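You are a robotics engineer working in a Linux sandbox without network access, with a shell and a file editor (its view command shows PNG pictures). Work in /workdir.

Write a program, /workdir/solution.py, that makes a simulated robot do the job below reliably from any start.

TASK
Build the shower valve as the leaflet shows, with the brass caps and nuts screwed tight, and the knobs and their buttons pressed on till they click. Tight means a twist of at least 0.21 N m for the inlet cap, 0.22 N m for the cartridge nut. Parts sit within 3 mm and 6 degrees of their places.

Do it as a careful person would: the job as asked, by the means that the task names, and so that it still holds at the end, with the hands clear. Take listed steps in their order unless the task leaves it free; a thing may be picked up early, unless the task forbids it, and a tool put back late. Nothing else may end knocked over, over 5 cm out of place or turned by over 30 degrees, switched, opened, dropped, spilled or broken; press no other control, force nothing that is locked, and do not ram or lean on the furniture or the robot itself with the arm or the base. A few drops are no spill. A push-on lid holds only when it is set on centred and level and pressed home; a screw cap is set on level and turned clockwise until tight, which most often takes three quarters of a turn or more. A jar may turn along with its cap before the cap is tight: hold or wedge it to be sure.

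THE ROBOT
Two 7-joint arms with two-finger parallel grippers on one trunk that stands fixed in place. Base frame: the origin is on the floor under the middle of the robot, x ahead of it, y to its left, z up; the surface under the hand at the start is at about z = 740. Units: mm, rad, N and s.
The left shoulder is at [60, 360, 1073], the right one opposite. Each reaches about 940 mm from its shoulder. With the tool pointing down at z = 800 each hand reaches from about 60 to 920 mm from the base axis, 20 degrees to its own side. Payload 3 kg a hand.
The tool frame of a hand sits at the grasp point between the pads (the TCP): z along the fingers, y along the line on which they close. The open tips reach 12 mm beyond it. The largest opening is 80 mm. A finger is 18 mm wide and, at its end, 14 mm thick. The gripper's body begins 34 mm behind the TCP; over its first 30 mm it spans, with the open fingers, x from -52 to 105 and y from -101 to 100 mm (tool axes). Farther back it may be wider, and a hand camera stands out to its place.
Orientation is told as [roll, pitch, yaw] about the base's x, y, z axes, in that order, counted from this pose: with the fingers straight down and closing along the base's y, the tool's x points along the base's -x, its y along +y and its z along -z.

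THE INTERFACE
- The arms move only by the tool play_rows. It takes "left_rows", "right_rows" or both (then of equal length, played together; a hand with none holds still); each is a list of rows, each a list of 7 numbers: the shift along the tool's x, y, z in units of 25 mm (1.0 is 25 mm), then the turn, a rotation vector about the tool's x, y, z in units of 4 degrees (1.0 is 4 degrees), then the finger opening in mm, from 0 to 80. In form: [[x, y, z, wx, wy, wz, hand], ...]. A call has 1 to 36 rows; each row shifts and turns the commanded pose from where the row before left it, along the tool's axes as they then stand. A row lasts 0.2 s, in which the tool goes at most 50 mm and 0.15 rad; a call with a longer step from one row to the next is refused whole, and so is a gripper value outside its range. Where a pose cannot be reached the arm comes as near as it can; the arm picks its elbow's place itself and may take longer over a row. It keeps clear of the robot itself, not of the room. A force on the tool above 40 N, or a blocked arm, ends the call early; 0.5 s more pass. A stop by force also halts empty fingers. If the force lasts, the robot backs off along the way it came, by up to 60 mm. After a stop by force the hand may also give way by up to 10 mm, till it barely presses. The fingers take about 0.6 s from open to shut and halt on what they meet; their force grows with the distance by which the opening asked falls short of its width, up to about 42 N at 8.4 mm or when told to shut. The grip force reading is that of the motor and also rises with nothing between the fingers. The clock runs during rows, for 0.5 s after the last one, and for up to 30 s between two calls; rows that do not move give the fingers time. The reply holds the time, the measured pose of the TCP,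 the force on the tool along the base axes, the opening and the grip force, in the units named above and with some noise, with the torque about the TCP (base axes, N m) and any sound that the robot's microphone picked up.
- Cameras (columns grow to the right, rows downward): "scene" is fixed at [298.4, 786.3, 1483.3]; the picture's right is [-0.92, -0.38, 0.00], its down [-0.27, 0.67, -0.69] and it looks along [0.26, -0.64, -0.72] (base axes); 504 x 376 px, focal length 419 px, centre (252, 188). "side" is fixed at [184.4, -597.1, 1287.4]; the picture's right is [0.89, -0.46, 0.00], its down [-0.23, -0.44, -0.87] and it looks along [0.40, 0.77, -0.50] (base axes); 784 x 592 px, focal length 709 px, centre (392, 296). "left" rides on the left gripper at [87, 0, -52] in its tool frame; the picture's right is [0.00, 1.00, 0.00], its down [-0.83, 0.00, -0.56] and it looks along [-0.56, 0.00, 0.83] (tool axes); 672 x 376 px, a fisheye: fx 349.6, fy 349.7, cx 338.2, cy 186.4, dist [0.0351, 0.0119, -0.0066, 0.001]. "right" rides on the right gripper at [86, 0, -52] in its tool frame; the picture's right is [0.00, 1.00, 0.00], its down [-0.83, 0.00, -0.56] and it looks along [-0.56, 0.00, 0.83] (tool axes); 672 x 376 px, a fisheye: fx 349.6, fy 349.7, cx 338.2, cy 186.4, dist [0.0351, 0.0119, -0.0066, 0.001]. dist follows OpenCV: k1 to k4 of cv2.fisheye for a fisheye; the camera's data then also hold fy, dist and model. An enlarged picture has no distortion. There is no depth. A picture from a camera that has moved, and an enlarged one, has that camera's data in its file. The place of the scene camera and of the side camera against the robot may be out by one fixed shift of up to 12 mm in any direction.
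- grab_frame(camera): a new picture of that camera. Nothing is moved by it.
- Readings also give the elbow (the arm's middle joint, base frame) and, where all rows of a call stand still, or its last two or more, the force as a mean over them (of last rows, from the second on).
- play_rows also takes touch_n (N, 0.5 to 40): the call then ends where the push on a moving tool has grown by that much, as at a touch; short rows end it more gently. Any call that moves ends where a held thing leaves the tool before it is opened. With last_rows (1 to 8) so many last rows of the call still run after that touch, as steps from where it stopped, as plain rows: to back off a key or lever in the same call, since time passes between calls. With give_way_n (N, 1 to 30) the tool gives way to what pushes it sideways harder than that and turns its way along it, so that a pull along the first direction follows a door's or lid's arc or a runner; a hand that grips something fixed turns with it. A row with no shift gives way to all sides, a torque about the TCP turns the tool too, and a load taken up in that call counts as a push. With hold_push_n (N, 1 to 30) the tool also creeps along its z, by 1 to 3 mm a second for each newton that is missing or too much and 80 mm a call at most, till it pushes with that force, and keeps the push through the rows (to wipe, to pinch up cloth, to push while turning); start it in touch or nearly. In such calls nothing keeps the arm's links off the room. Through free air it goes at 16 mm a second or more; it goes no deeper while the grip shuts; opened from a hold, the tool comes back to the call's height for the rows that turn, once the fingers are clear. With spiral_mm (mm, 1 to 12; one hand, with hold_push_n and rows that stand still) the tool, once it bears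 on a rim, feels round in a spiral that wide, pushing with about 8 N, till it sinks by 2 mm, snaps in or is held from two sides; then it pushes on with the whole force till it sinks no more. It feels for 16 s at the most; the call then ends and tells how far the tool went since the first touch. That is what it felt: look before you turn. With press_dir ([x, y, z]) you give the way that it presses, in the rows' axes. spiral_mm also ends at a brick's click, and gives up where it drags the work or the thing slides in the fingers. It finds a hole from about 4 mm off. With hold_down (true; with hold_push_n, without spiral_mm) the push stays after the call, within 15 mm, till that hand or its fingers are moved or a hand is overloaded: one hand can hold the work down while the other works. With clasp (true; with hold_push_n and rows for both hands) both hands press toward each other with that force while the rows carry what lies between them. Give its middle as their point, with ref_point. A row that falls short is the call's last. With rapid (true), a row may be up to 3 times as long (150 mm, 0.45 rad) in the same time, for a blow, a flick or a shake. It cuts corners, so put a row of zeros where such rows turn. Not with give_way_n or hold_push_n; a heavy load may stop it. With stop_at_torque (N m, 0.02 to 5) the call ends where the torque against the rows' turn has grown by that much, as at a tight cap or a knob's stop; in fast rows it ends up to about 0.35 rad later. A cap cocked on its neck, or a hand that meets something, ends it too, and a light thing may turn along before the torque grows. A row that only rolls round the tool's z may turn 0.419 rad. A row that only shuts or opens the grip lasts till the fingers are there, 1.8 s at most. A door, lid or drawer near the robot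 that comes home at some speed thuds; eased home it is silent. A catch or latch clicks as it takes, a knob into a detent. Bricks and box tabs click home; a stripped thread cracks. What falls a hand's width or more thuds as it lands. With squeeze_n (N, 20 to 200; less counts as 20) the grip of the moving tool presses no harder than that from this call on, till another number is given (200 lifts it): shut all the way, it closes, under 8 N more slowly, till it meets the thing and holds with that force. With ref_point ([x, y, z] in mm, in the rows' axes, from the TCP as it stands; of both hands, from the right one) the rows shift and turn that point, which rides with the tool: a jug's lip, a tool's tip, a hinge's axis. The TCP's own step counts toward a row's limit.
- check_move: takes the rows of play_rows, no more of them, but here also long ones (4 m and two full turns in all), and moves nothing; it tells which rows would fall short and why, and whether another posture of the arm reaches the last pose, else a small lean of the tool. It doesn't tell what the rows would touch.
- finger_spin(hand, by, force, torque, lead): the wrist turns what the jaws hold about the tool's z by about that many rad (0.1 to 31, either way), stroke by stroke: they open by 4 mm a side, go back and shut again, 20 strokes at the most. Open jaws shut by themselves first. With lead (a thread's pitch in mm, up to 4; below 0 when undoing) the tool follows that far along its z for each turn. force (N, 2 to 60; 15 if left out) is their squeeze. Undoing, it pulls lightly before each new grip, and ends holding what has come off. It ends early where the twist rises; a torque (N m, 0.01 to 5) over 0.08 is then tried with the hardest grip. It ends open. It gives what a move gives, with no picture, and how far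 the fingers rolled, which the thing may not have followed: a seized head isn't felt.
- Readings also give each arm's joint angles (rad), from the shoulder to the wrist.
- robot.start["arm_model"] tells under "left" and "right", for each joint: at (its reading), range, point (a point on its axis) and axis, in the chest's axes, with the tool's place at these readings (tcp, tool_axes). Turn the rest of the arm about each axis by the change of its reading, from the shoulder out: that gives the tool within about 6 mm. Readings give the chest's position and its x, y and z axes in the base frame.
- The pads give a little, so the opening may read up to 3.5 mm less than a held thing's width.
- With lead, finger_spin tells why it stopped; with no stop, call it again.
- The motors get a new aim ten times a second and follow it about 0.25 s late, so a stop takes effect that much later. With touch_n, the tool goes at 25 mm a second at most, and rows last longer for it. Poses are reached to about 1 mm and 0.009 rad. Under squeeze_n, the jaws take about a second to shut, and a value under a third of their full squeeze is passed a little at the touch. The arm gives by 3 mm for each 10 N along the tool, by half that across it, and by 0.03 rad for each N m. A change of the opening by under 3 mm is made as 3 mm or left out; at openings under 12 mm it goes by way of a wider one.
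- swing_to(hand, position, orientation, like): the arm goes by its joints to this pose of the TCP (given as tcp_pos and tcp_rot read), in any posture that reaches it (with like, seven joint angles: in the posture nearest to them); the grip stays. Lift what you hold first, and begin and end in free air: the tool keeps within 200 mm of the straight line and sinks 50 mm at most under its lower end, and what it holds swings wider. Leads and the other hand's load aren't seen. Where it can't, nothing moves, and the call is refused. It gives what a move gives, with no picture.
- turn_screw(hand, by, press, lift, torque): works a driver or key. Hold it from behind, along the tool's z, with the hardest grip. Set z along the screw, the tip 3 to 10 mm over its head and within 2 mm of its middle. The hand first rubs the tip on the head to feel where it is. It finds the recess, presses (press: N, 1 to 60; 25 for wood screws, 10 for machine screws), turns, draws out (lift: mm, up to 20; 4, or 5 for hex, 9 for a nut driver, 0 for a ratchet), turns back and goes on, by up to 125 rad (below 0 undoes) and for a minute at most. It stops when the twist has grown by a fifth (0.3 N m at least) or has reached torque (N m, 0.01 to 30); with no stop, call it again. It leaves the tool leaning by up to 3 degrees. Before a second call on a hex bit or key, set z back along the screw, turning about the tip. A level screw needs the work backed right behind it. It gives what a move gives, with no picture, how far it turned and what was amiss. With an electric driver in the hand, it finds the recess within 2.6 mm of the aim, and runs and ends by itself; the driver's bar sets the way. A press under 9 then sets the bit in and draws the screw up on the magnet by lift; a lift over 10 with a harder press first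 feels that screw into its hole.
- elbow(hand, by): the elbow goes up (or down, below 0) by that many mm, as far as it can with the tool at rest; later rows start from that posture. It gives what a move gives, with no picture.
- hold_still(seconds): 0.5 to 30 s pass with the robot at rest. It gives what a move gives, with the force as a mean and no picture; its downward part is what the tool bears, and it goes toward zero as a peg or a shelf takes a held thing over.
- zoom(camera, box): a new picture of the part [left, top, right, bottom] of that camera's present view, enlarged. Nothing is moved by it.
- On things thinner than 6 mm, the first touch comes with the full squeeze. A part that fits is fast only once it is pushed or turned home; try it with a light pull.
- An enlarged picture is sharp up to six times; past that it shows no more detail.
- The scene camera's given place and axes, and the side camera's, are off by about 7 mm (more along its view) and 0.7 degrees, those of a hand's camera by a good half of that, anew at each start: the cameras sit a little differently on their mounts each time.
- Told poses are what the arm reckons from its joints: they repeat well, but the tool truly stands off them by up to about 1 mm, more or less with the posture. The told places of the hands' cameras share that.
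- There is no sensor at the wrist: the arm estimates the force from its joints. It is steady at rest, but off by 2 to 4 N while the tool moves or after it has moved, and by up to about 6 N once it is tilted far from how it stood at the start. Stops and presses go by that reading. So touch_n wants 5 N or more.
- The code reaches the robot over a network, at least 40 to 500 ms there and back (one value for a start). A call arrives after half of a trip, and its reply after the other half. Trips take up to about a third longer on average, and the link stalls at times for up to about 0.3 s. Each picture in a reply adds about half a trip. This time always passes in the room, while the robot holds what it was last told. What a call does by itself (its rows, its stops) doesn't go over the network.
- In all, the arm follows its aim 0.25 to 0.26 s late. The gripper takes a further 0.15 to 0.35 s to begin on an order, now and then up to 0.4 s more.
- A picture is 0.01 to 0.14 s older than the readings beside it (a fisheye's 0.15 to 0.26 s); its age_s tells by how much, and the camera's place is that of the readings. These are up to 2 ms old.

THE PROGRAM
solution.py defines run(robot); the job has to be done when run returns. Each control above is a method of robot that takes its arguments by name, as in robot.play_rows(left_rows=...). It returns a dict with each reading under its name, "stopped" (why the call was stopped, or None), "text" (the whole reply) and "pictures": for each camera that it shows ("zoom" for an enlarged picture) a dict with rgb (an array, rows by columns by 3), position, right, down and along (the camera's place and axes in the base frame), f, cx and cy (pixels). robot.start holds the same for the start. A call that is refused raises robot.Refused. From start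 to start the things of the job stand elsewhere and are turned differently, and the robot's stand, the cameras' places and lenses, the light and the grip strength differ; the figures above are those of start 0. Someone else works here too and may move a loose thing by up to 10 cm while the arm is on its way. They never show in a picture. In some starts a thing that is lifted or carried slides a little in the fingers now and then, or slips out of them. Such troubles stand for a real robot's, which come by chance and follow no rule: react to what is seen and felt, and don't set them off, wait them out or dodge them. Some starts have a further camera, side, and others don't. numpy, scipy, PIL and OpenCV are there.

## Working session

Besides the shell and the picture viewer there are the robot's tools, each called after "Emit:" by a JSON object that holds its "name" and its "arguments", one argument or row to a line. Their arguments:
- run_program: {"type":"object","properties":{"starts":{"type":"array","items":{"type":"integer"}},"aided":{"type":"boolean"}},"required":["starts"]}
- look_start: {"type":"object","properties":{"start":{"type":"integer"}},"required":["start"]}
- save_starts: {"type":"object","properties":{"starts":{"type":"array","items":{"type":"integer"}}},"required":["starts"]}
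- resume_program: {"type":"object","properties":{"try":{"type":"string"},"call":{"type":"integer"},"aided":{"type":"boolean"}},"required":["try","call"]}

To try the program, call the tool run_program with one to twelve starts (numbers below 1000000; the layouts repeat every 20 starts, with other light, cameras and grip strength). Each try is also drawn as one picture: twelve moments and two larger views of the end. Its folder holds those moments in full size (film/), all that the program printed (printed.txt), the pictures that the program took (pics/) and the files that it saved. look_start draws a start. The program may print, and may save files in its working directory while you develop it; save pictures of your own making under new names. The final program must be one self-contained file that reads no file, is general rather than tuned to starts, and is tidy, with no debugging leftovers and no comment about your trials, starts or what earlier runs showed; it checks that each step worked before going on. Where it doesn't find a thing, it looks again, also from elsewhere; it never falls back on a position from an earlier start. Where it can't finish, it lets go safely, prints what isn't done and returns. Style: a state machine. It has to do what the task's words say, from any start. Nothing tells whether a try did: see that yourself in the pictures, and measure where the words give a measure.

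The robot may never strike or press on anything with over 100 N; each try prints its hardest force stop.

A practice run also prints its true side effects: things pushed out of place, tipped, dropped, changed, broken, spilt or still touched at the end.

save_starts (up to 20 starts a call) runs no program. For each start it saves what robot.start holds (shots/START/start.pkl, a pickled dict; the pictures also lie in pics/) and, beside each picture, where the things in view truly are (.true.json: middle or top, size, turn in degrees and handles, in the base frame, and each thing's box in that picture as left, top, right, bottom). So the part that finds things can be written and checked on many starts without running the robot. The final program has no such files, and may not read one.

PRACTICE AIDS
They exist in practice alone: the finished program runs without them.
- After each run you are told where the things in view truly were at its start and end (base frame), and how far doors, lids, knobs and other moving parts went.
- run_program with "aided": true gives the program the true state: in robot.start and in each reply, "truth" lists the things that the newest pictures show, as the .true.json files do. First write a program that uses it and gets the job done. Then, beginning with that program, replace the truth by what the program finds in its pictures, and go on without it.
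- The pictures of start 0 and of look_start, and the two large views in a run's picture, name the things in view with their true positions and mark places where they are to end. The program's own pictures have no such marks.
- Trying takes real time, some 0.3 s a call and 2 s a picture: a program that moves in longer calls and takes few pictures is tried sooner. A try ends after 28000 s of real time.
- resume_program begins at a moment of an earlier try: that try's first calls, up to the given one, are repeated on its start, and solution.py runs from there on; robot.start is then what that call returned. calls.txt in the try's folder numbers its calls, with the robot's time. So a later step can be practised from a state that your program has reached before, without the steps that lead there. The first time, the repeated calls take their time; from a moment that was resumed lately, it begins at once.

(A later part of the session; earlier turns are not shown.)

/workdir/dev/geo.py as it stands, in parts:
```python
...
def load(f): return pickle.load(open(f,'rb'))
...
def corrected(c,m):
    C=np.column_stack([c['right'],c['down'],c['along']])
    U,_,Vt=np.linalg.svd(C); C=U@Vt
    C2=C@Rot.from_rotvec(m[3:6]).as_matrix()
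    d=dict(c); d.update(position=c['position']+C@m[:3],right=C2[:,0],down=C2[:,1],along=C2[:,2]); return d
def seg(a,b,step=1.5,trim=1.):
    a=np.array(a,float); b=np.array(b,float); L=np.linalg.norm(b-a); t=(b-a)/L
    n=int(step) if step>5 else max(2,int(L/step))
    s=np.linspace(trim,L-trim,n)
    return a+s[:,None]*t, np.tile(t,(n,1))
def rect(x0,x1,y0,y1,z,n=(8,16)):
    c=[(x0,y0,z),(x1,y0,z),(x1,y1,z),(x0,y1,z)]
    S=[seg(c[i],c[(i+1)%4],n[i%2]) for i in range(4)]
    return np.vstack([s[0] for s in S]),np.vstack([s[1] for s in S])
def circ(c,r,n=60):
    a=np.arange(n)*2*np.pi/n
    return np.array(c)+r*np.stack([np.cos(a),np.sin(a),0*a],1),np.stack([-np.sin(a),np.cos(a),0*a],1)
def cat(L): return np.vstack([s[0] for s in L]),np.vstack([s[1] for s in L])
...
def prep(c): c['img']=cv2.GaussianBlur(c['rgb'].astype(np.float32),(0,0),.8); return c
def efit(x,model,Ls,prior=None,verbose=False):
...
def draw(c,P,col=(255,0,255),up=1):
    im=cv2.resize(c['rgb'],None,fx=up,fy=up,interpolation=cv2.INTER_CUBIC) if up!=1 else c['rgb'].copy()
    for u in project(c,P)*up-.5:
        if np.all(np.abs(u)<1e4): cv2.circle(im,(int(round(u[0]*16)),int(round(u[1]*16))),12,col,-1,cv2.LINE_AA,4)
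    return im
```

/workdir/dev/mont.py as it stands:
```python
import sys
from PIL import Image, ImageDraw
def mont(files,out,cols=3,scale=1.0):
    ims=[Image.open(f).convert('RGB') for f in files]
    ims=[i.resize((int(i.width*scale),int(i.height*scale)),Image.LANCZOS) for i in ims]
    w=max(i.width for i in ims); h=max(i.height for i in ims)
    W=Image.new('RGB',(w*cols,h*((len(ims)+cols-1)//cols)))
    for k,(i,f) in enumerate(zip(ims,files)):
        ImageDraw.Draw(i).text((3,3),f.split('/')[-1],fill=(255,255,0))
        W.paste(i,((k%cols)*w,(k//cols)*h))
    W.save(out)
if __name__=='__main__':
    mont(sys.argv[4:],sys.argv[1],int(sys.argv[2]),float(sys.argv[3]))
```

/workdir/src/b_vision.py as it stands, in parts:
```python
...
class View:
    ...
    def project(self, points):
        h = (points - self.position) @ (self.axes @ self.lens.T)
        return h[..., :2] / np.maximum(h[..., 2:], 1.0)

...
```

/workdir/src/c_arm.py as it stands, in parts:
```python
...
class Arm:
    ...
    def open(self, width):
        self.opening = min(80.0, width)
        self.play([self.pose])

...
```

```bash
cd /workdir && cat dev/v5.py dev/ba1.py dev/geo.py dev/e7.py truth0.py && cat dev/lib0.py && ls runs/009_start0 runs/005_start1
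```

```text
import sys,pickle,time
sys.path.insert(0,'/workdir'); import truth0
exec(''.join(open(f'/workdir/src/{f}.py').read() for f in('a_model','b_vision','c_arm','d_bench')))
np.set_printoptions(precision=2,suppress=True,linewidth=200)
print(CAMERA_AXES.T)
def ld(f):
    c=pickle.load(open(f,'rb')); return View(c,c['tool'][0],np.zeros(6),None)
for s in (0,4,7):
    grid=Grid((200,-680),(960,720),2.0); V={}
    for h in('left','right'):
        vs=V[h]=[ld(f'/workdir/runs/009_start{s}/sv_{h}{k}.pkl') for k in range(4)]
        mat=np.median(np.vstack([v.log[::8,::8].reshape(-1,3) for v in vs]),0)
        for v in vs: v.mat=mat
    views=V['left']+V['right']
    B=Bench(); B.rest=None; print(B.survey_fixtures(views,grid),B.valve,B.valve_yaw,B.board)
    for h in V:
        t=time.time(); m,v,y,e=calibrate(V[h]+[ld(f'/workdir/runs/009_start{s}/cal_{h}{k}.pkl') for k in range(6)],B.valve,B.valve_yaw)
        print(h,m[:3],m[3:]*1000,v,y*1000,e,time.time()-t)
    print([k.name for k in B.survey_parts(views,grid,[k for k,_ in LEAFLET])])
    T=truth0.truth(s)
    print([(t.kind.name[:8],round(min([np.linalg.norm(t.foot[:2]-x['centre'][:2]) for x in T if x['name']==t.kind.name]+[99]),1)) for t in B.loose])
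from geo import *
np.set_printoptions(precision=3,suppress=True,linewidth=200)
d='/workdir/runs/005_start1/'
V=[prep(load(d+f'cal{k:02d}.pkl')) for k in range(11)]
def valve(g,lab=True):
    bx,by,bz,lz,lx,h1,h2,y1,w1,y2,w2=g
    L=[rect(-bx,bx,-by,by,bz,(12,40))]
    if lab:
      for s in (1,-1):
        L+=[rect(lx-h1,lx+h1,s*y1-w1,s*y1+w1,lz),rect(lx-h2,lx+h2,s*y2-w2,s*y2+w2,lz)]
    return cat(L)
def place(M,p):
    R=Rot.from_euler('z',p[3]).as_matrix(); return M[0]@R.T+p[:3],M[1]@R.T
g0=[25,114,42,12,-36,6.3,7.2,98,17,36,22]
def model(x): return [(corrected(c,x[:6]),*place(valve(x[10:],k not in(5,6)),x[6:10])) for k,c in enumerate(V)]
x=np.r_[0,0,0,0,0,0,479,0,740,0,g0]
x[:10],_=efit(x[:10],lambda y:model(np.r_[y,g0]),[16,12,10,8,6],verbose=True)
x,r=efit(x,model,[6,4,3,2,2],prior=lambda y:np.array([(y[8]-740)*10]),verbose=True)
print(x[:6],x[6:10],x[10:])
for k,c in enumerate(V):
    def m1(y): return [(corrected(c,x[:6]),*place(valve(x[10:],k not in(5,6)),y))]
    y,r=efit(x[6:10],m1,[3,2]); print(k,y-x[6:10],np.median(np.abs(r)))
ims=[draw(c,P) for c,P,T in model(x)]
Image.fromarray(np.vstack([np.hstack(ims[:2]),np.hstack([ims[4],ims[6]])])).save('/workdir/pics/a.png')
np.save('/workdir/dev/ba1.npy',x)
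import sys; sys.path.insert(0,'/workdir/dev')
from lib0 import *
def load(f): return pickle.load(open(f,'rb'))
def ortho(c,z,x0,x1,y0,y1,s=4):
    X,Y=np.meshgrid(np.arange(x1,x0,-1/s),np.arange(y1,y0,-1/s),indexing='ij')
    uv=project(c,np.stack([X,Y,np.full_like(X,z)],-1)).astype(np.float32)
    return cv2.remap(c['rgb'],uv[...,0]-.5,uv[...,1]-.5,cv2.INTER_LINEAR)
def grid(im,x1,y1,s,step=10):
    im=im.copy()
    for i in range(0,im.shape[0],step*s):
        cv2.line(im,(0,i),(12,i),(255,0,255)); cv2.putText(im,str(int(x1-i/s)),(14,i+4),0,.35,(255,255,255))
    for j in range(0,im.shape[1],step*s):
        cv2.line(im,(j,0),(j,12),(255,0,255)); cv2.putText(im,str(int(y1-j/s)),(j-10,24),0,.35,(255,255,255))
    return im
from scipy.optimize import least_squares
def corrected(c,m):
    C=np.column_stack([c['right'],c['down'],c['along']])
    U,_,Vt=np.linalg.svd(C); C=U@Vt
    C2=C@Rot.from_rotvec(m[3:6]).as_matrix()
    d=dict(c); d.update(position=c['position']+C@m[:3],right=C2[:,0],down=C2[:,1],along=C2[:,2]); return d
def seg(a,b,step=1.5,trim=1.):
    a=np.array(a,float); b=np.array(b,float); L=np.linalg.norm(b-a); t=(b-a)/L
    n=int(step) if step>5 else max(2,int(L/step))
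    s=np.linspace(trim,L-trim,n)
    return a+s[:,None]*t, np.tile(t,(n,1))
def rect(x0,x1,y0,y1,z,n=(8,16)):
    c=[(x0,y0,z),(x1,y0,z),(x1,y1,z),(x0,y1,z)]
    S=[seg(c[i],c[(i+1)%4],n[i%2]) for i in range(4)]
    return np.vstack([s[0] for s in S]),np.vstack([s[1] for s in S])
def circ(c,r,n=60):
    a=np.arange(n)*2*np.pi/n
    return np.array(c)+r*np.stack([np.cos(a),np.sin(a),0*a],1),np.stack([-np.sin(a),np.cos(a),0*a],1)
def cat(L): return np.vstack([s[0] for s in L]),np.vstack([s[1] for s in L])
def uvn(c,P,T):
    u=project(c,P); t=project(c,P+.01*T)-u; t/=np.linalg.norm(t,axis=1)[:,None]
    return u,np.stack([t[:,1],-t[:,0]],1)
def search(img,u,n,L,thr=4):
    s=np.arange(-L-1,L+1.01,.5)
    q=(u[:,None,:]+s[None,:,None]*n[:,None,:]-.5).astype(np.float32)
    pr=cv2.remap(img,q[...,0],q[...,1],cv2.INTER_CUBIC,borderMode=cv2.BORDER_REPLICATE)
    g=np.linalg.norm(pr[:,2:]-pr[:,:-2],axis=2); s=s[1:-1]
    w=g*np.exp(-.5*(s/L)**2); 
    pk=(g[:,1:-1]>=g[:,2:])&(g[:,1:-1]>g[:,:-2])
    k=np.argmax(w[:,1:-1]*pk,1)+1; i=np.arange(len(u))
    a,b,c=g[i,k-1],g[i,k],g[i,k+1]
    off=s[k]+.25*(a-c)/np.minimum(a-2*b+c,-1e-6)
    H,W=img.shape[:2]
    ok=pk[i,k-1]&(b>thr)&(u[:,0]>L)&(u[:,1]>L)&(u[:,0]<W-L)&(u[:,1]<H-L)
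    return u+off[:,None]*n,ok
def prep(c): c['img']=cv2.GaussianBlur(c['rgb'].astype(np.float32),(0,0),.8); return c
def efit(x,model,Ls,prior=None,verbose=False):
    x=np.array(x,float)
    for L in Ls:
        M=model(x); tg=[]
        for c,P,T in M:
            u,n=uvn(c,P,T); t,ok=search(c['img'],u,n,L); tg.append((t,n,ok))
        def res(y):
            r=[((project(c,P)-t)*n).sum(1)[ok] for (c,P,T),(t,n,ok) in zip(model(y),tg)]
            return np.concatenate(r+([prior(y)] if prior else []))
        o=least_squares(res,x,loss='cauchy',f_scale=max(.3,L/6),x_scale='jac',max_nfev=25); x=o.x
        if verbose: print(L,np.median(np.abs(o.fun)),len(o.fun))
    return x,o.fun
def draw(c,P,col=(255,0,255),up=1):
    im=cv2.resize(c['rgb'],None,fx=up,fy=up,interpolation=cv2.INTER_CUBIC) if up!=1 else c['rgb'].copy()
    for u in project(c,P)*up-.5:
        if np.all(np.abs(u)<1e4): cv2.circle(im,(int(round(u[0]*16)),int(round(u[1]*16))),12,col,-1,cv2.LINE_AA,4)
    return im
def run(robot):
    b=Bot3(robot); h='right'
    import sys; out=sys.stdout; sys.stdout=open('log.txt','w')
    def P(*a): print(*a,file=out)
    Y=np.pi/2; b.grip[h]=0
    b.hand(h,48); b.up(h,920); b.go(h,((480,-36,920),rot(0))); b.anchor(h,(480,-36,920),0)
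    def ok(p,yaw):
        q,R=b.cmd[h]; row=[*(R.T@(np.array(p)-q)/25),0,0,-yaw/np.radians(4),40]
        r=robot.check_move(right_rows=[[float(v) for v in row]]); return r
    r=ok((900,100,800),0); P({k:v for k,v in r.items() if k not in('truth','pictures')})
    r=ok((600,100,800),0); P({k:v for k,v in r.items() if k not in('truth','pictures')})
    for z in(755,920):
      for a in(-20,0,20,40,60,75):
        lo,hi=500,1000
        while hi-lo>6:
            m=(lo+hi)/2; p=(60+m*np.cos(np.radians(a)),-360+m*np.sin(np.radians(a)),z)
            if 'short' in ok(p,0)['text'] and 'would fall short' in ok(p,0)['text']: hi=m
            else: lo=m
        P(z,a,lo)
    for yaw,x0,x1,tests in((0,400,446,((785,0),(799,0),(785,60),(785,92))),(np.pi,345,446,((785,0),(797,0),(785,28),(785,45)))):
      b.go(h,((x0,-36,920),rot(yaw/2)),((x0,-36,920),rot(yaw)),grip=0)
      for z,dy in tests:
        b.go(h,((x0,-36-dy,z),rot(yaw)),step=20)
        r=b.go(h,((x1,-36-dy,z),None),step=3,touch_n=5); P(yaw,z,dy,'extent',476-r[h+'_tcp_pos'][0],bool(r['stopped']))
        b.go(h,((x0,-36-dy,z),None),step=20)
      b.go(h,((x0,-36,920),None))
    sys.stdout=out
import json,glob,pickle
import numpy as np
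def truth(s):
    T={}
    for f in glob.glob(f'/workdir/shots/{s}/pics/*.true.json'):
        for t in json.load(open(f))['things']:
            T[(t['name'],tuple(t['centre']))]=t
    return list(T.values())
if __name__=='__main__':
  for s in range(20):
    T=truth(s)
    P=np.array([t['centre'] for t in T])
    pl=[t for t in T if t['name']=='trim plate'][0]
    R=[t for t in T if t['name']!='trim plate']
    gap=min((np.hypot(*(np.array(a['centre'][:2])-b['centre'][:2]))-a['size'][0]/2-b['size'][0]/2,a['name'],b['name']) for i,a in enumerate(R) for b in R[:i])
    print(s,P.min(0),P.max(0),pl['centre'],pl['yaw'],max(t['tilt'] for t in T),set(t['foot_top_z'][0] for t in T),gap)
  S={}
  for s in range(20):
    for t in truth(s): S.setdefault(t['name'],set()).add(tuple(t['size']))
  print(S)
import numpy as np, time, os, cv2
from PIL import Image
from scipy.spatial.transform import Rotation as Rot
R0=np.diag([-1.,1.,-1.])
def rot(yaw=0,pitch=0,roll=0): return Rot.from_euler('xyz',[roll,pitch,yaw]).as_matrix()@R0
class Bot:
    def __init__(s,robot):
        s.r=robot; s.last=dict(robot.start); s.grip={h:min(80,s.last.get(h+'_grip_width',80)) for h in('left','right')}
    def upd(s,r):
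        s.last.update(r); return r
    def pose(s,h):
        return np.array(s.last[h+'_tcp_pos'],float),Rot.from_euler('xyz',s.last[h+'_tcp_rot']).as_matrix()@R0
    def rows(s,h,way,step=40,turn=.13,grip=None):
        p,R=s.pose(h); rows=[]
        g=s.grip[h] if grip is None else grip
        for q,Q in way:
            q=np.array(q,float); Q=R if Q is None else Q
            w=Rot.from_matrix(R.T@Q).as_rotvec()
            n=max(1,int(np.ceil(max(np.linalg.norm(q-p)/step,np.linalg.norm(w)/turn))))
            d=(q-p)/n; dR=Rot.from_rotvec(w/n).as_matrix()
            for i in range(n):
                rows.append([*(R.T@d/25),*(w/n/np.radians(4)),g]); R=R@dR
            p=q
        return [[float(x) for x in r] for r in rows]
    def play(s,h,rows,**k):
        t=time.time()
        for i in range(0,len(rows),36):
            r=s.upd(s.r.play_rows(**{h+'_rows':rows[i:i+36]},**k))
            if r['stopped']: break
        s.grip[h]=rows[-1][6]
        print(f"{h} t={r['clock']} pos={r[h+'_tcp_pos']} rot={r[h+'_tcp_rot']} F={r[h+'_wrist_force']} T={r[h+'_ft_torque']} w={r[h+'_grip_width']} g={r[h+'_grasp_force']} stop={r['stopped']} pics={list(r['pictures'])} real={time.time()-t:.1f}")
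        return r
    def go(s,h,*way,step=40,turn=.13,grip=None,still=0,**k):
        rows=s.rows(h,way,step,turn,grip)
        rows+=[[0,0,0,0,0,0,rows[-1][6]]]*still
        return s.play(h,rows,**k)
    def hand(s,h,g,n=1,**k):
        return s.play(h,[[0,0,0,0,0,0,g]]*n,**k)
    def zoom(s,cam,box,name=None):
        p=s.r.zoom(camera=cam,box=[int(b) for b in box])['pictures']['zoom']
        if name: Image.fromarray(p['rgb']).save(name+'.png')
        return p
def project(c,P):
    d=np.asarray(P,float)-c['position']
    x,y,z=d@c['right'],d@c['down'],d@c['along']
    if c.get('model')=='fisheye':
        r=np.hypot(x,y); th=np.arctan2(r,z); k=c['dist']
        s=th*(1+k[0]*th**2+k[1]*th**4+k[2]*th**6+k[3]*th**8)/np.maximum(r,1e-9)
        return np.stack([c['cx']+c['f']*x*s,c['cy']+c['fy']*y*s],-1)
    return np.stack([c['cx']+c['f']*x/z,c['cy']+c.get('fy',c['f'])*y/z],-1)
import pickle
CAMT=np.array([86.5,0,-52.]); CAMR=np.array([[0,1,0],[-0.8265,0,-0.563],[-0.563,0,0.8265]]).T
def fisheye_of(b,h):
    c=dict(b.r.start['pictures'][h]) if h in b.r.start['pictures'] else dict(f=349.6,fy=349.7,cx=338.2,cy=186.4,dist=[0.0351,0.0119,-0.0066,0.001],model='fisheye')
    p,R=b.pose(h); C=R@CAMR
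    c.update(position=p+R@CAMT,right=C[:,0],down=C[:,1],along=C[:,2]); return c
def shoot(b,h,P,rad,name,settle=True):
    if settle: b.upd(b.r.hold_still(seconds=0.8))
    c=fisheye_of(b,h); u,v=project(c,P); r=max(20,rad*c['f']/np.linalg.norm(np.array(P)-c['position']))
    box=[max(0,u-r),max(0,v-r),min(672,u+r),min(376,v+r)]
    p=b.zoom(h,box,name); p['tool']=b.pose(h); p['q']=b.last[h+'_joint angles']; p['w']=b.last[h+'_grip_width']; p['P']=np.array(P,float)
    pickle.dump(p,open(name+'.pkl','wb')); return p
def aim(P,dist,yaw,pitch=0,off=0.):
    """tool pose whose camera looks at P from dist"""
    R=rot(yaw)@Rot.from_rotvec([0,pitch,0]).as_matrix()
    d=CAMR@np.array([0,np.sin(off),np.cos(off)])
    return np.array(P,float)-R@(CAMT+d*dist),R
class Bot2(Bot):
    """tracks the commanded pose"""
    def __init__(s,robot):
        super().__init__(robot); s.cmd={}
        if 'left_tcp_pos' not in s.last: s.upd(robot.hold_still(seconds=.5))
        for h in('left','right'): s.cmd[h]=s.meas(h)
    def meas(s,h): return Bot.pose(s,h)
    def rows(s,h,way,step=40,turn=.13,grip=None):
        s.pose=lambda h:s.cmd[h]
        rows=Bot.rows(s,h,way,step,turn,grip); del s.pose
        Q=[w[1] for w in way if w[1] is not None]
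        s.cmd[h]=(np.array(way[-1][0],float),Q[-1] if Q else s.cmd[h][1]); return rows
    def play(s,h,rows,**k):
        r=Bot.play(s,h,rows,**k)
        extra=[l for l in r['text'].split('\n') if not l.startswith(('left','right','chest','clock'))]
        if extra: print('     >>',k,extra)
        if r['stopped'] or 'hold_push_n' in k: s.cmd[h]=s.meas(h)
        return r
    def tell(s,name):
        r=s.r.grab_frame(camera='scene')
        print('   TRUTH',[(t['name'],t['centre'],t['tilt'],t['yaw'],t['foot_top_z']) for t in r['truth'] if name in t['name']])
    def pick(s,h,xy,tip,dia,yaw=0,hi=860,**k):
        p=s.cmd[h][0]
        s.go(h,((p[0],p[1],max(p[2],hi)),None),((*xy,hi),rot(yaw)),grip=min(80,dia+16))
        s.go(h,((*xy,740+tip+12.2),rot(yaw)),step=20,still=2)
        s.hand(h,0,**k)
        s.go(h,((*xy,hi),None),step=20)
    def over(s,h,xy,z,yaw=0,hi=860):
        s.go(h,((*xy,hi),rot(yaw)),((*xy,z),rot(yaw)),step=25,still=2)
    def down(s,h,z,f=8,step=2):
        p=s.cmd[h][0]; return s.go(h,((p[0],p[1],z),None),step=step,touch_n=f)
    def up(s,h,z,**k):
        p=s.cmd[h][0]; return s.go(h,((p[0],p[1],z),None),step=15,**k)
    def push(s,h,f,n=10,**k):
        return s.play(h,[[0,0,0,0,0,0,s.grip[h]]]*n,hold_push_n=f,**k)
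    def snap(s,h,name,P=None,rad=35):
        p,R=s.meas(h); shoot(s,h,p+R@[0,0,15] if P is None else P,rad,name)
    def side(s,P,name,r=65):
        c=s.r.start['pictures'].get('side') or pickle.load(open('/workdir/shots/1/start.pkl','rb'))['pictures']['side']
        u,v=project(c,P); s.zoom('side',[u-r,v-r*.75,u+r,v+r*.75],name)

class Bot3(Bot2):
    def say(s,h,r,tag=''):
        extra=[l for l in r['text'].split('\n') if not l.startswith(('left','right','chest','clock'))]
        print(f"{tag} t={r['clock']} pos={r[h+'_tcp_pos']} rot={r[h+'_tcp_rot']} F={r[h+'_wrist_force']} T={r[h+'_ft_torque']} w={r[h+'_grip_width']} g={r[h+'_grasp_force']} stop={r['stopped']}",extra)
    def anchor(s,h,p,yaw):
        y=(yaw+np.pi)%(2*np.pi)-np.pi
        s.upd(s.r.swing_to(hand=h,position=[float(v) for v in p],orientation=[0,0,float(y)],like=s.last[h+'_joint angles'])); s.cmd[h]=(np.array(p,float),rot(yaw))
    def truth(s,name,near,cams=('side','scene')):
        for c in cams:
            T=[t for t in s.r.grab_frame(camera=c)['truth'] if name in t['name'] and np.hypot(t['centre'][0]-near[0],t['centre'][1]-near[1])<110]
            if T:
                t=min(T,key=lambda t:np.hypot(t['centre'][0]-near[0],t['centre'][1]-near[1])); print('   TRUTH',t['name'],t['centre'],t['tilt'],t['yaw'],t['foot_top_z']); return np.array(t['centre'][:2],float)
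        print('   no truth',name); return np.array(near,float)
    def fetch(s,h,name,xy,tip,dia,yaw=0,hi=880,**k):
        p=s.cmd[h][0]
        s.go(h,((p[0],p[1],max(p[2],hi)),None),((*xy,hi),rot(yaw)),grip=min(80,dia+16))
        xy=s.truth(name,xy,(h,'side','scene'))
        s.anchor(h,(*xy,hi),yaw)
        s.go(h,((*xy,740+tip+12.2),rot(yaw)),step=20,still=2)
        s.hand(h,0,**k)
        s.go(h,((*xy,hi),None),step=20)
    def spin(s,h,**k):
        r=s.upd(s.r.finger_spin(hand=h,**k)); s.say(h,r,'spin'); s.cmd[h]=s.meas(h); s.grip[h]=min(80,r[h+'_grip_width']); return r
    def roll(s,h,ang,step=.3,lead=0,grip=None,**k):
        n=int(np.ceil(abs(ang)/step)); g=s.grip[h] if grip is None else grip
        r=s.upd(s.r.play_rows(**{h+'_rows':[[0,0,lead*ang/n/(2*np.pi)/25,0,0,ang/n/np.radians(4),g]]*n},**k)); s.say(h,r,'roll'); s.grip[h]=g; return r
runs/005_start1:
cal00.pkl
cal00.png
cal01.pkl
cal01.png
cal02.pkl
cal02.png
cal03.pkl
cal03.png
cal04.pkl
cal04.png
cal05.pkl
cal05.png
cal06.pkl
cal06.png
cal07.pkl
cal07.png
cal08.pkl
cal08.png
cal09.pkl
cal09.png
cal10.pkl
cal10.png
calls.txt
film
film.png
fin0_0.pkl
fin0_0.png
fin20_0.pkl
fin20_0.png
fin50_-1.pkl
fin50_-1.png
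fin50_1.pkl
fin50_1.png
fin80_-1.pkl
fin80_-1.png
fin80_1.pkl
fin80_1.png
p_bk0.pkl
p_bk0.png
p_bk1.pkl
p_bk1.png
p_cap0.pkl
p_cap0.png
p_cap1.pkl
p_cap1.png
p_ck0.pkl
p_ck0.png
p_ck1.pkl
p_ck1.png
p_cold0.pkl
p_cold0.png
p_cold1.pkl
p_cold1.png
p_cv0.pkl
p_cv0.png
p_cv1.pkl
p_cv1.png
p_fc0.pkl
p_fc0.png
p_fc1.pkl
p_fc1.png
p_flow0.pkl
p_flow0.png
p_flow1.pkl
p_flow1.png
p_gz0.pkl
p_gz0.png
p_gz1.pkl
p_gz1.png
p_nut0.pkl
p_nut0.png
p_nut1.pkl
p_nut1.png
p_rb0.pkl
p_rb0.png
p_rb1.pkl
p_rb1.png
p_ring0.pkl
p_ring0.png
p_ring1.pkl
p_ring1.png
p_sl0.pkl
p_sl0.png
p_sl1.pkl
p_sl1.png
p_tc0.pkl
p_tc0.png
p_tc1.pkl
p_tc1.png
pics
printed.txt
solution.py

runs/009_start0:
cal_left0.pkl
cal_left1.pkl
cal_left2.pkl
cal_left3.pkl
cal_left4.pkl
cal_left5.pkl
cal_right0.pkl
cal_right1.pkl
cal_right2.pkl
cal_right3.pkl
cal_right4.pkl
cal_right5.pkl
calls.txt
film
film.png
fin_left-1.pkl
fin_left0.pkl
fin_left1.pkl
fin_right-1.pkl
fin_right0.pkl
fin_right1.pkl
log.txt
pics
printed.txt
solution.py
start.pkl
sv_left0.pkl
sv_left1.pkl
sv_left2.pkl
sv_left3.pkl
sv_right0.pkl
sv_right1.pkl
sv_right2.pkl
sv_right3.pkl
```

View /workdir/start0/pics/000_side.png

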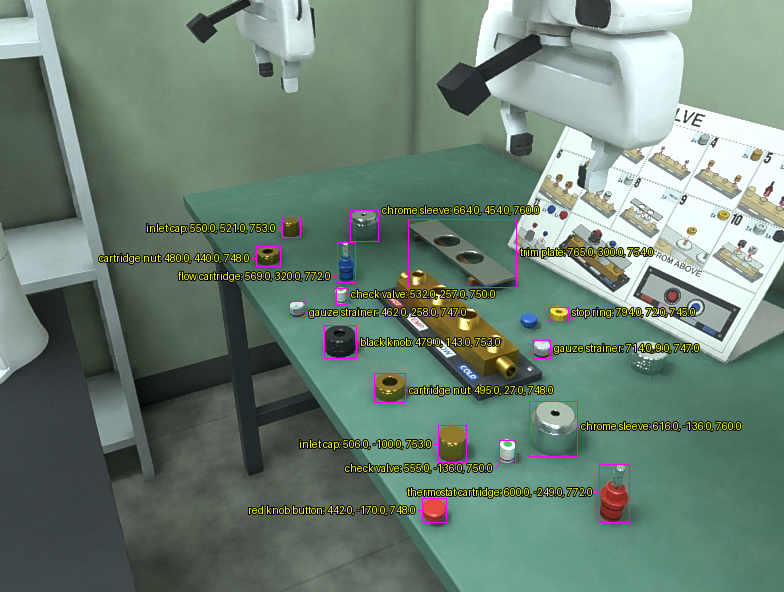

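```bash
cd /workdir && python3 dev/mont.py pics/a.png 7 0.42 runs/005_start1/p_*0.png runs/005_start1/p_*1.png; python3 -c "
from PIL import Image; print(Image.open('pics/a.png').size); print(Image.open('runs/005_start1/p_bk0.png').size, Image.open('runs/005_start1/cal00.png').size)"; cat dev/e2.py; cat dev/e4.py; ls runs; ls pics
```

```text
(1974, 1128)
(672, 672) (672, 672)
def run(robot):
    b=Bot(robot); h='right'
    b.go('left',((400,480,1050),rot()))
    V=np.array([465,0,775.])
    k=0
    for yaw,pitch,dist in [(0,0,260),(0,0.5,300),(0,-0.3,280),(0.8,0,280),(1.5,0,280),(2.3,0,300),(3.0,0,300),(1.5,.4,300),(0,0,300),(-0.8,0,280),(-1.4,0,280)]:
        p,R=aim(V,dist,yaw,pitch,-0.1)
        b.go(h,(p,R)); shoot(b,h,V,150,f'cal{k:02d}'); k+=1
    b.go(h,((480,-250,950),rot()))
    for w in (80,50,20,0):
        b.hand(h,w); p,R=b.pose(h)
        for s in ((1,-1) if w>30 else (0,)):
            shoot(b,h,p+R@np.array([5,s*(w/2+5),0]),22,f'fin{w}_{s}')
    b.hand(h,80)
    parts=dict(cv=(417,-254,750),ring=(346,-245,745),rb=(347,-322,748),sl=(469,-358,760),nut=(578,-212,748),gz=(582,-144,747),tc=(634,-177,772),cap=(355,-57,753),
      cold=(465,-100,790),flow=(465,-38,790),fc=(624,37,772),ck=(622,-20,753),bk=(526,163,753))
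    for n,P in parts.items():
        P=np.array(P,float)
        for j,(pitch,dist,off) in enumerate([(0.45,190,-0.15),(-0.55,190,-0.3)]):
            p,R=aim(P,dist,0,pitch,off)
            p[2]=max(p[2],870)
            b.go(h,(p,R)); shoot(b,h,P,40 if n in('sl','tc','fc','ck') else 30,f'p_{n}{j}')
def run(robot):
    b=Bot2(robot); h='right'
    b.go('left',((400,480,1050),rot()))
    C=(479.6,-96.6)
    b.pick(h,(416.5,-253.5),13,16); b.snap(h,'a0')
    b.over(h,C,791+25.2+4); b.snap(h,'a1')
    b.down(h,803.5); b.side((*C,795),'a2'); b.tell('check')
    b.hand(h,30); b.up(h,840); b.snap(h,'a3',(*C,795)); b.tell('check')
    b.hand(h,0); b.down(h,800); b.push(h,12); b.tell('check');b.push(h,25); b.tell('check'); b.up(h,850); b.hand(h,60); b.snap(h,'a4',(*C,795))
    b.pick(h,(582,-144.1),4,22); b.snap(h,'b0')
    b.over(h,C,791+16.2+16); b.snap(h,'b1')
    b.down(h,803.5); b.side((*C,795),'b2'); b.tell('gauze')
    b.push(h,12); b.tell('gauze');b.push(h,25); b.tell('gauze')
    b.hand(h,36); b.up(h,850); b.snap(h,'b3',(*C,795)); b.tell('gauze')
    b.pick(h,(355,-56.1),11,31); b.snap(h,'c0')
    b.over(h,C,806+23.2+5); b.snap(h,'c1')
    b.down(h,800); b.side((*C,795),'c2'); b.tell('inlet')
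002_start1
003_start1
004_start1
005_start1
006_start1
007_start1
008_start1
009_start0
009_start12
009_start18
009_start3
009_start4
009_start7
010_start1
011_start1
012_start1
013_start1
014_start1
015_start1
016_start1
017_start1
018_start1
019_start1
020_start1
021_start1
022_start1
a.png
b.png
s_bk.png
s_cap.png
s_ck.png
s_cold.png
s_cv.png
s_fc.png
s_flow.png
s_gz.png
s_nut.png
s_rb.png
s_ring.png
s_sl.png
s_tc.png
side_0.png
side_1.png
side_2.png
side_3.png
side_4.png
```

View /workdir/pics/a.png

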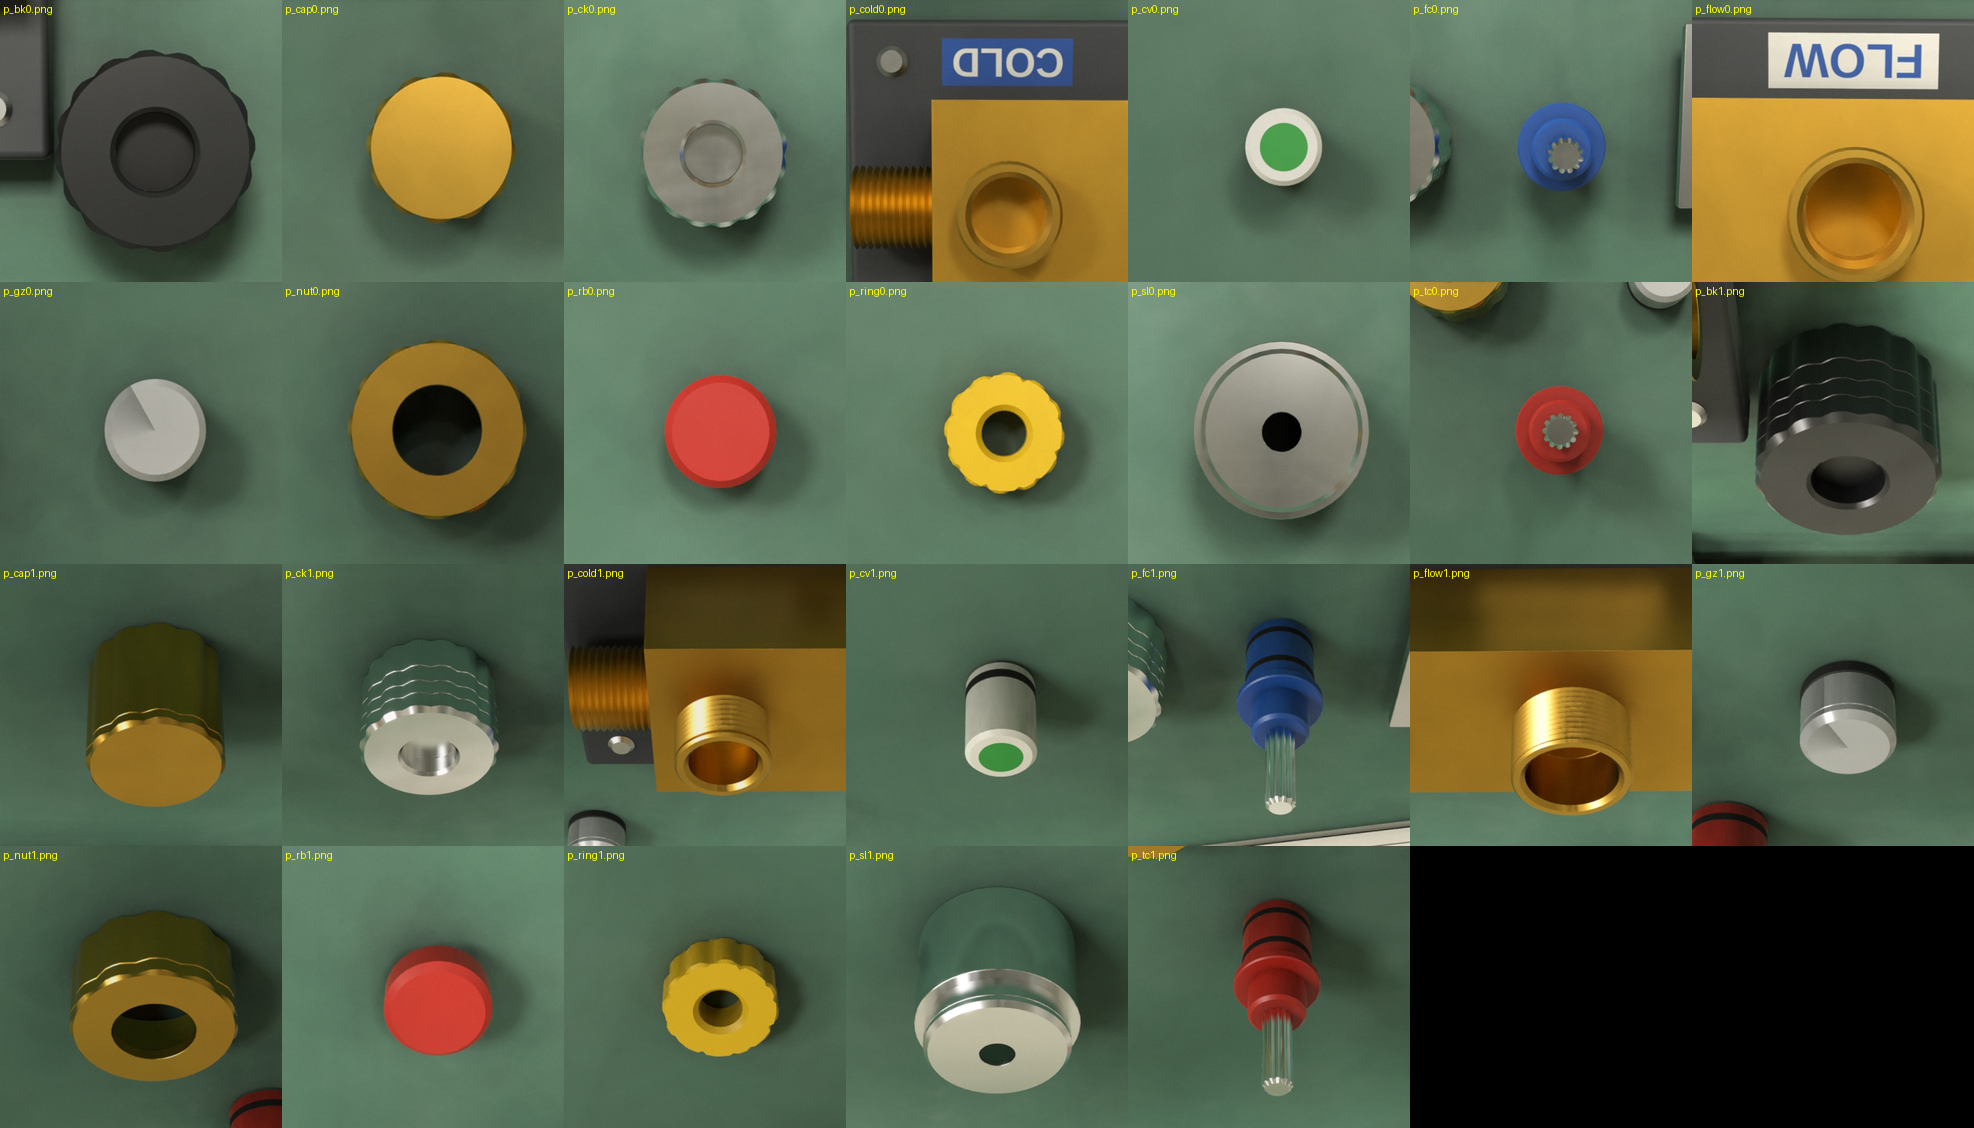

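```bash
cd /workdir && cat > dev/r1.py <<'EOF'
# fit circle radii/heights of parts from two close-ups
from geo import *
np.set_printoptions(precision=2,suppress=True,linewidth=200)
x0=np.load('/workdir/dev/ba1.npy'); print(x0)
d='/workdir/runs/005_start1/'
P=dict(cv=((417,-254),((7.9,20),(6.9,21),(4.9,21))),gz=((582,-144),((11.2,13.8),(9.9,15))),cap=((355,-57),((14.3,27),)),
 tc=((634,-177),((13.3,26.5),(9,37),(7.85,38),(3.6,64))),fc=((624,37),((13.3,26.5),(9,37),(7.85,38),(3.6,64))),nut=((578,-212),((17.95,17),(9.4,17))),sl=((469,-358),((25,30),(21.5,39),(20.3,40),(5.2,40))),
 ring=((346,-245),((12.2,9.5),(5.7,9.5),(4.6,8.5))),bk=((526,163),((19.2,26),(9.2,26),(8.2,25))),ck=((622,-20),((19.2,26),(9.2,26),(8.2,25))),rb=((347,-322),((12.2,13.8),(10.8,15))),
 cold=((479.6,-97),((8.4,51.4),(9,52),(10.9,52))),flow=((479.6,-35.6),((11.3,55.3),(12,56),(14,56))))
ims=[]
for n,(xy,C) in P.items():
    V=[corrected(prep(load(d+f'p_{n}{j}.pkl')),x0[:6]) for j in(0,1)]
    g=np.ravel(C)
    def model(x,views=V):
        M=cat([circ((x[0],x[1],740+x[3+2*i]),x[2+2*i]) for i in range(len(C))]); return [(c,*M) for c in views]
    y,_=efit(np.array(xy,float),lambda y:model(np.r_[y,g],V[:1]),[16,12,8,5])
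    x,r=efit(np.r_[y,g],model,[6,4,3,3],prior=lambda x:(x[2:]-g)*.5)
    print(n,x[:2],x[2:].reshape(-1,2).tolist() and np.round(x[2:].reshape(-1,2),2).tolist(),np.median(np.abs(r)).round(2))
    for c,Pp,T in model(x):
        u=project(c,np.array([x[0],x[1],740+C[0][1]])).astype(int); im=draw(c,Pp[::2])
        im=np.pad(im,((300,300),(300,300),(0,0)))[u[1]+300-215:u[1]+300+215,u[0]+300-215:u[0]+300+215]; ims.append(cv2.resize(im,(286,286),interpolation=cv2.INTER_AREA))
ims+=[ims[0]*0]*2
Image.fromarray(np.vstack([np.hstack(ims[i:i+7]) for i in range(0,28,7)])).save('/workdir/pics/a.png')
EOF
cd dev && python3 r1.py
```

```text
[ -2.69  -0.76  -0.45  -0.    -0.    -0.   479.65   0.44 740.     0.    25.96 115.05  38.92  13.78 -36.71   6.13   7.13  97.01  17.    35.65  21.99]
cv [ 416.46 -253.48] [[7.92, 19.45], [6.91, 20.3], [4.9, 20.49]] 0.34
gz [ 581.39 -144.03] [[11.22, 13.62], [9.89, 14.74]] 0.74
cap [354.98 -56.09] [[14.29, 26.36]] 0.24
tc [ 633.29 -176.91] [[13.32, 26.33], [8.88, 36.56], [7.87, 37.61], [3.87, 63.65]] 0.23
fc [623.49  37.86] [[13.29, 26.76], [8.88, 36.98], [7.87, 38.02], [3.29, 63.57]] 0.23
nut [ 577.29 -211.74] [[17.91, 16.98], [9.37, 16.87]] 0.36
sl [ 468.59 -357.16] [[24.54, 29.87], [21.67, 37.66], [20.3, 39.12], [5.23, 39.0]] 0.25
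ring [ 345.86 -244.06] [[12.23, 9.1], [6.08, 9.05], [4.83, 7.87]] 0.48
bk [526.11 163.45] [[19.16, 25.98], [9.2, 25.95], [8.21, 24.99]] 0.35
ck [622.84 -20.47] [[19.22, 25.63], [9.23, 25.6], [8.26, 24.6]] 0.36
rb [ 346.9 -321. ] [[11.84, 12.72], [10.23, 15.0]] 0.28
cold [478.59 -97.23] [[8.4, 51.34], [8.95, 51.99], [11.2, 52.09]] 1.04
flow [479.38 -35.61] [[11.34, 54.47], [12.55, 55.69], [14.16, 55.68]] 0.17
```

View /workdir/pics/a.png

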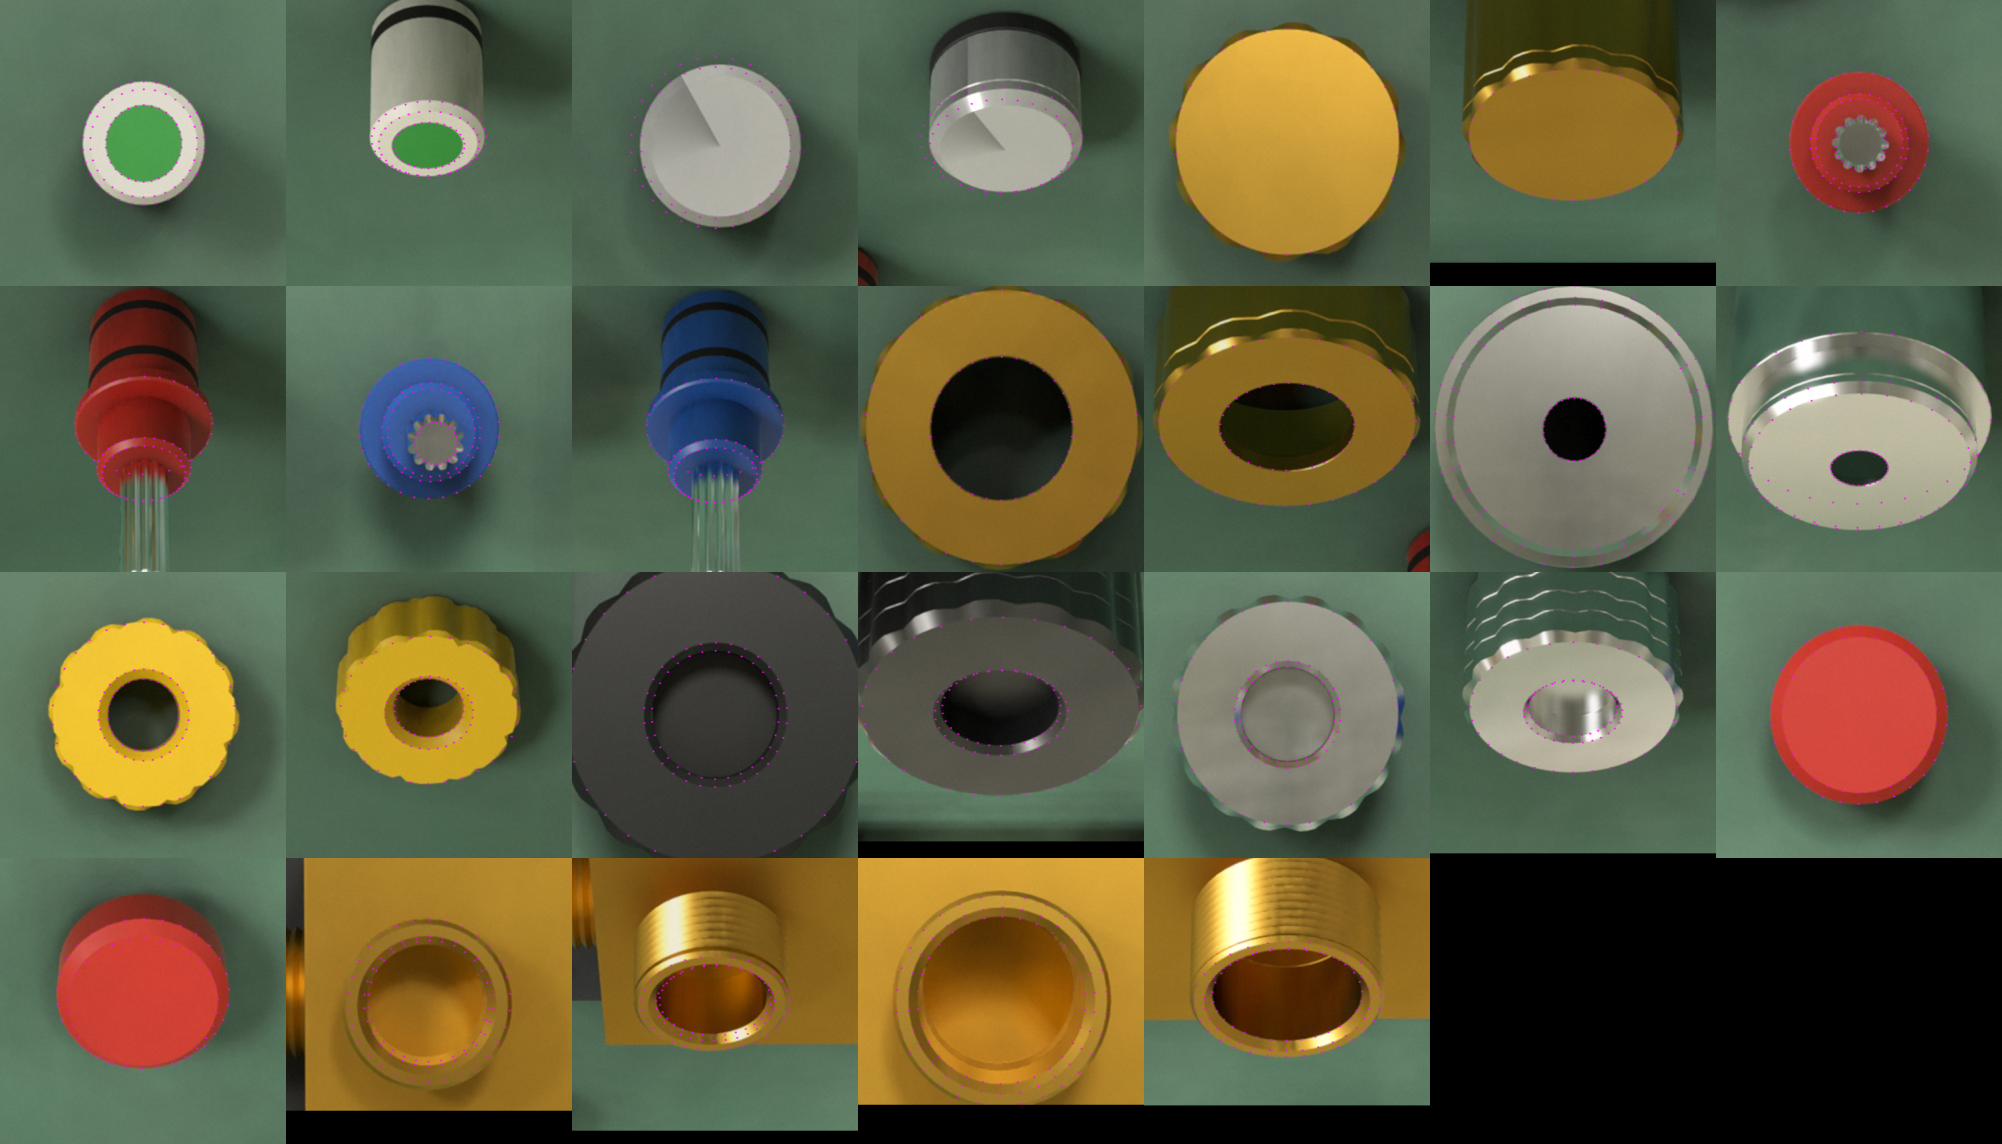

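```bash
cd /workdir/dev && cat > r2.py <<'EOF'
from geo import *
np.set_printoptions(precision=2,suppress=True,linewidth=200)
x0=np.load('/workdir/dev/ba1.npy')
d='/workdir/runs/005_start1/'
for n,y,C,lab in (('cold',-97,((8.3,50.8),(9.5,52),(11.2,52)),(6.12,17)),('flow',-35.65,((11.34,54.8),(12.55,56),(14.16,56)),(7.13,22))):
    V=[corrected(prep(load(d+f'p_{n}{j}.pkl')),x0[:6]) for j in(0,1)]
    def model(x):
        M=cat([circ((x[0],x[1],740+x[7+2*i]),x[6+2*i]) for i in range(3)]+[seg((x[2]-26,x[1]-16,740+x[3]),(x[2]-26,x[1]+16,740+x[3]),40),rect(x[4]-lab[0],x[4]+lab[0],x[1]-lab[1],x[1]+lab[1],740+x[5])])
        return [(c,*M) for c in V]
    g=np.r_[479.5,y+.1,479.5,39.3,479.5-36.7,14.2,np.ravel(C)]
    x,r=efit(g,model,[4,3,3,2],prior=lambda x:(x-g)*.3); print(n,x,np.median(np.abs(r)))
V=[corrected(prep(load(d+f'p_gz{j}.pkl')),x0[:6]) for j in(0,1)]
g=np.array([582,-143.5,10.9,14,9.9,15])
x,r=efit(g,lambda x:[(c,*cat([circ((x[0],x[1],740+x[3+2*i]),x[2+2*i]) for i in range(2)])) for c in V],[5,4,3,3]); print(x,np.median(np.abs(r)))
EOF
python3 r2.py; cat e6.py
```

```text
cold [479.2  -97.54 479.61  39.29 442.16   7.     8.42  50.62   9.6   51.8   11.21  51.81] 0.24135348217385946
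flow [479.37 -35.61 479.79  39.29 442.59  10.15  11.35  54.47  12.54  55.69  14.16  55.68] 0.16517686641624058
[ 581.8  -143.4    10.68   13.29    9.17   14.8 ] 0.15132690726533152
def keep(b,h,box,name):
    b.upd(b.r.hold_still(seconds=0.6))
    p=b.zoom(h,box); p['tool']=b.meas(h); p['q']=b.last[h+'_joint angles']; p['w']=b.last[h+'_grip_width']; p['hand']=h
    pickle.dump(p,open(name+'.pkl','wb')); return p
def keepat(b,h,P,rad,name):
    c=fisheye_of(b,h); u,v=project(c,P); r=max(20,rad*c['f']/np.linalg.norm(np.array(P)-c['position']))
    return keep(b,h,[max(0,u-r),max(0,v-r),min(672,u+r),min(376,v+r)],name)
def run(robot):
    b=Bot2(robot)
    import sys; sys.stdout=open('log.txt','w')
    pl=[t for t in robot.start['truth'] if t['name']=='trim plate'][0]['centre']
    V=np.array([pl[0]-135,pl[1]-200,740.]); pickle.dump((V,robot.start),open('start.pkl','wb'))
    park=lambda s:((330,s*480,1050),rot())
    b.go('left',park(1)); b.go('right',park(-1))
    for h,s in(('right',-1),('left',1)):
        k=0
        for dx,dy in [(-110,330),(90,330),(90,110),(-110,110)]:
            b.go(h,((V[0]+dx,V[1]+s*dy,1060),rot())); keep(b,h,(168,0,508,190),f'sv_{h}{k}'); k+=1
        for k,(dx,dy,z,yaw,rad) in enumerate([(-10,0,960,0,140),(-20,0,980,-s*1.571,140),(0,s*60,900,-s*1.571,90),(0,-s*60,900,-s*1.571,90),(0,s*35,850,-s*1.571,60),(30,0,960,-s*2.8,140)]):
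            b.go(h,((V[0]+dx,V[1]+dy,z),rot(yaw))); keepat(b,h,V+[-10,dy+s*20 if abs(dy)>1 else 0,35],rad,f'cal_{h}{k}')
        b.go(h,((V[0]-20,V[1]+s*300,1000),rot(-s*1.)),grip=30); p,R=b.meas(h); keepat(b,h,p+R@[5,0,3],38,f'fin_{h}0')
        b.hand(h,80)
        for k in(1,-1): keepat(b,h,p+R@[5,k*47,3],22,f'fin_{h}{k}')
        b.go(h,park(s))
    sys.stdout.flush(); sys.stdout=sys.__stdout__
```

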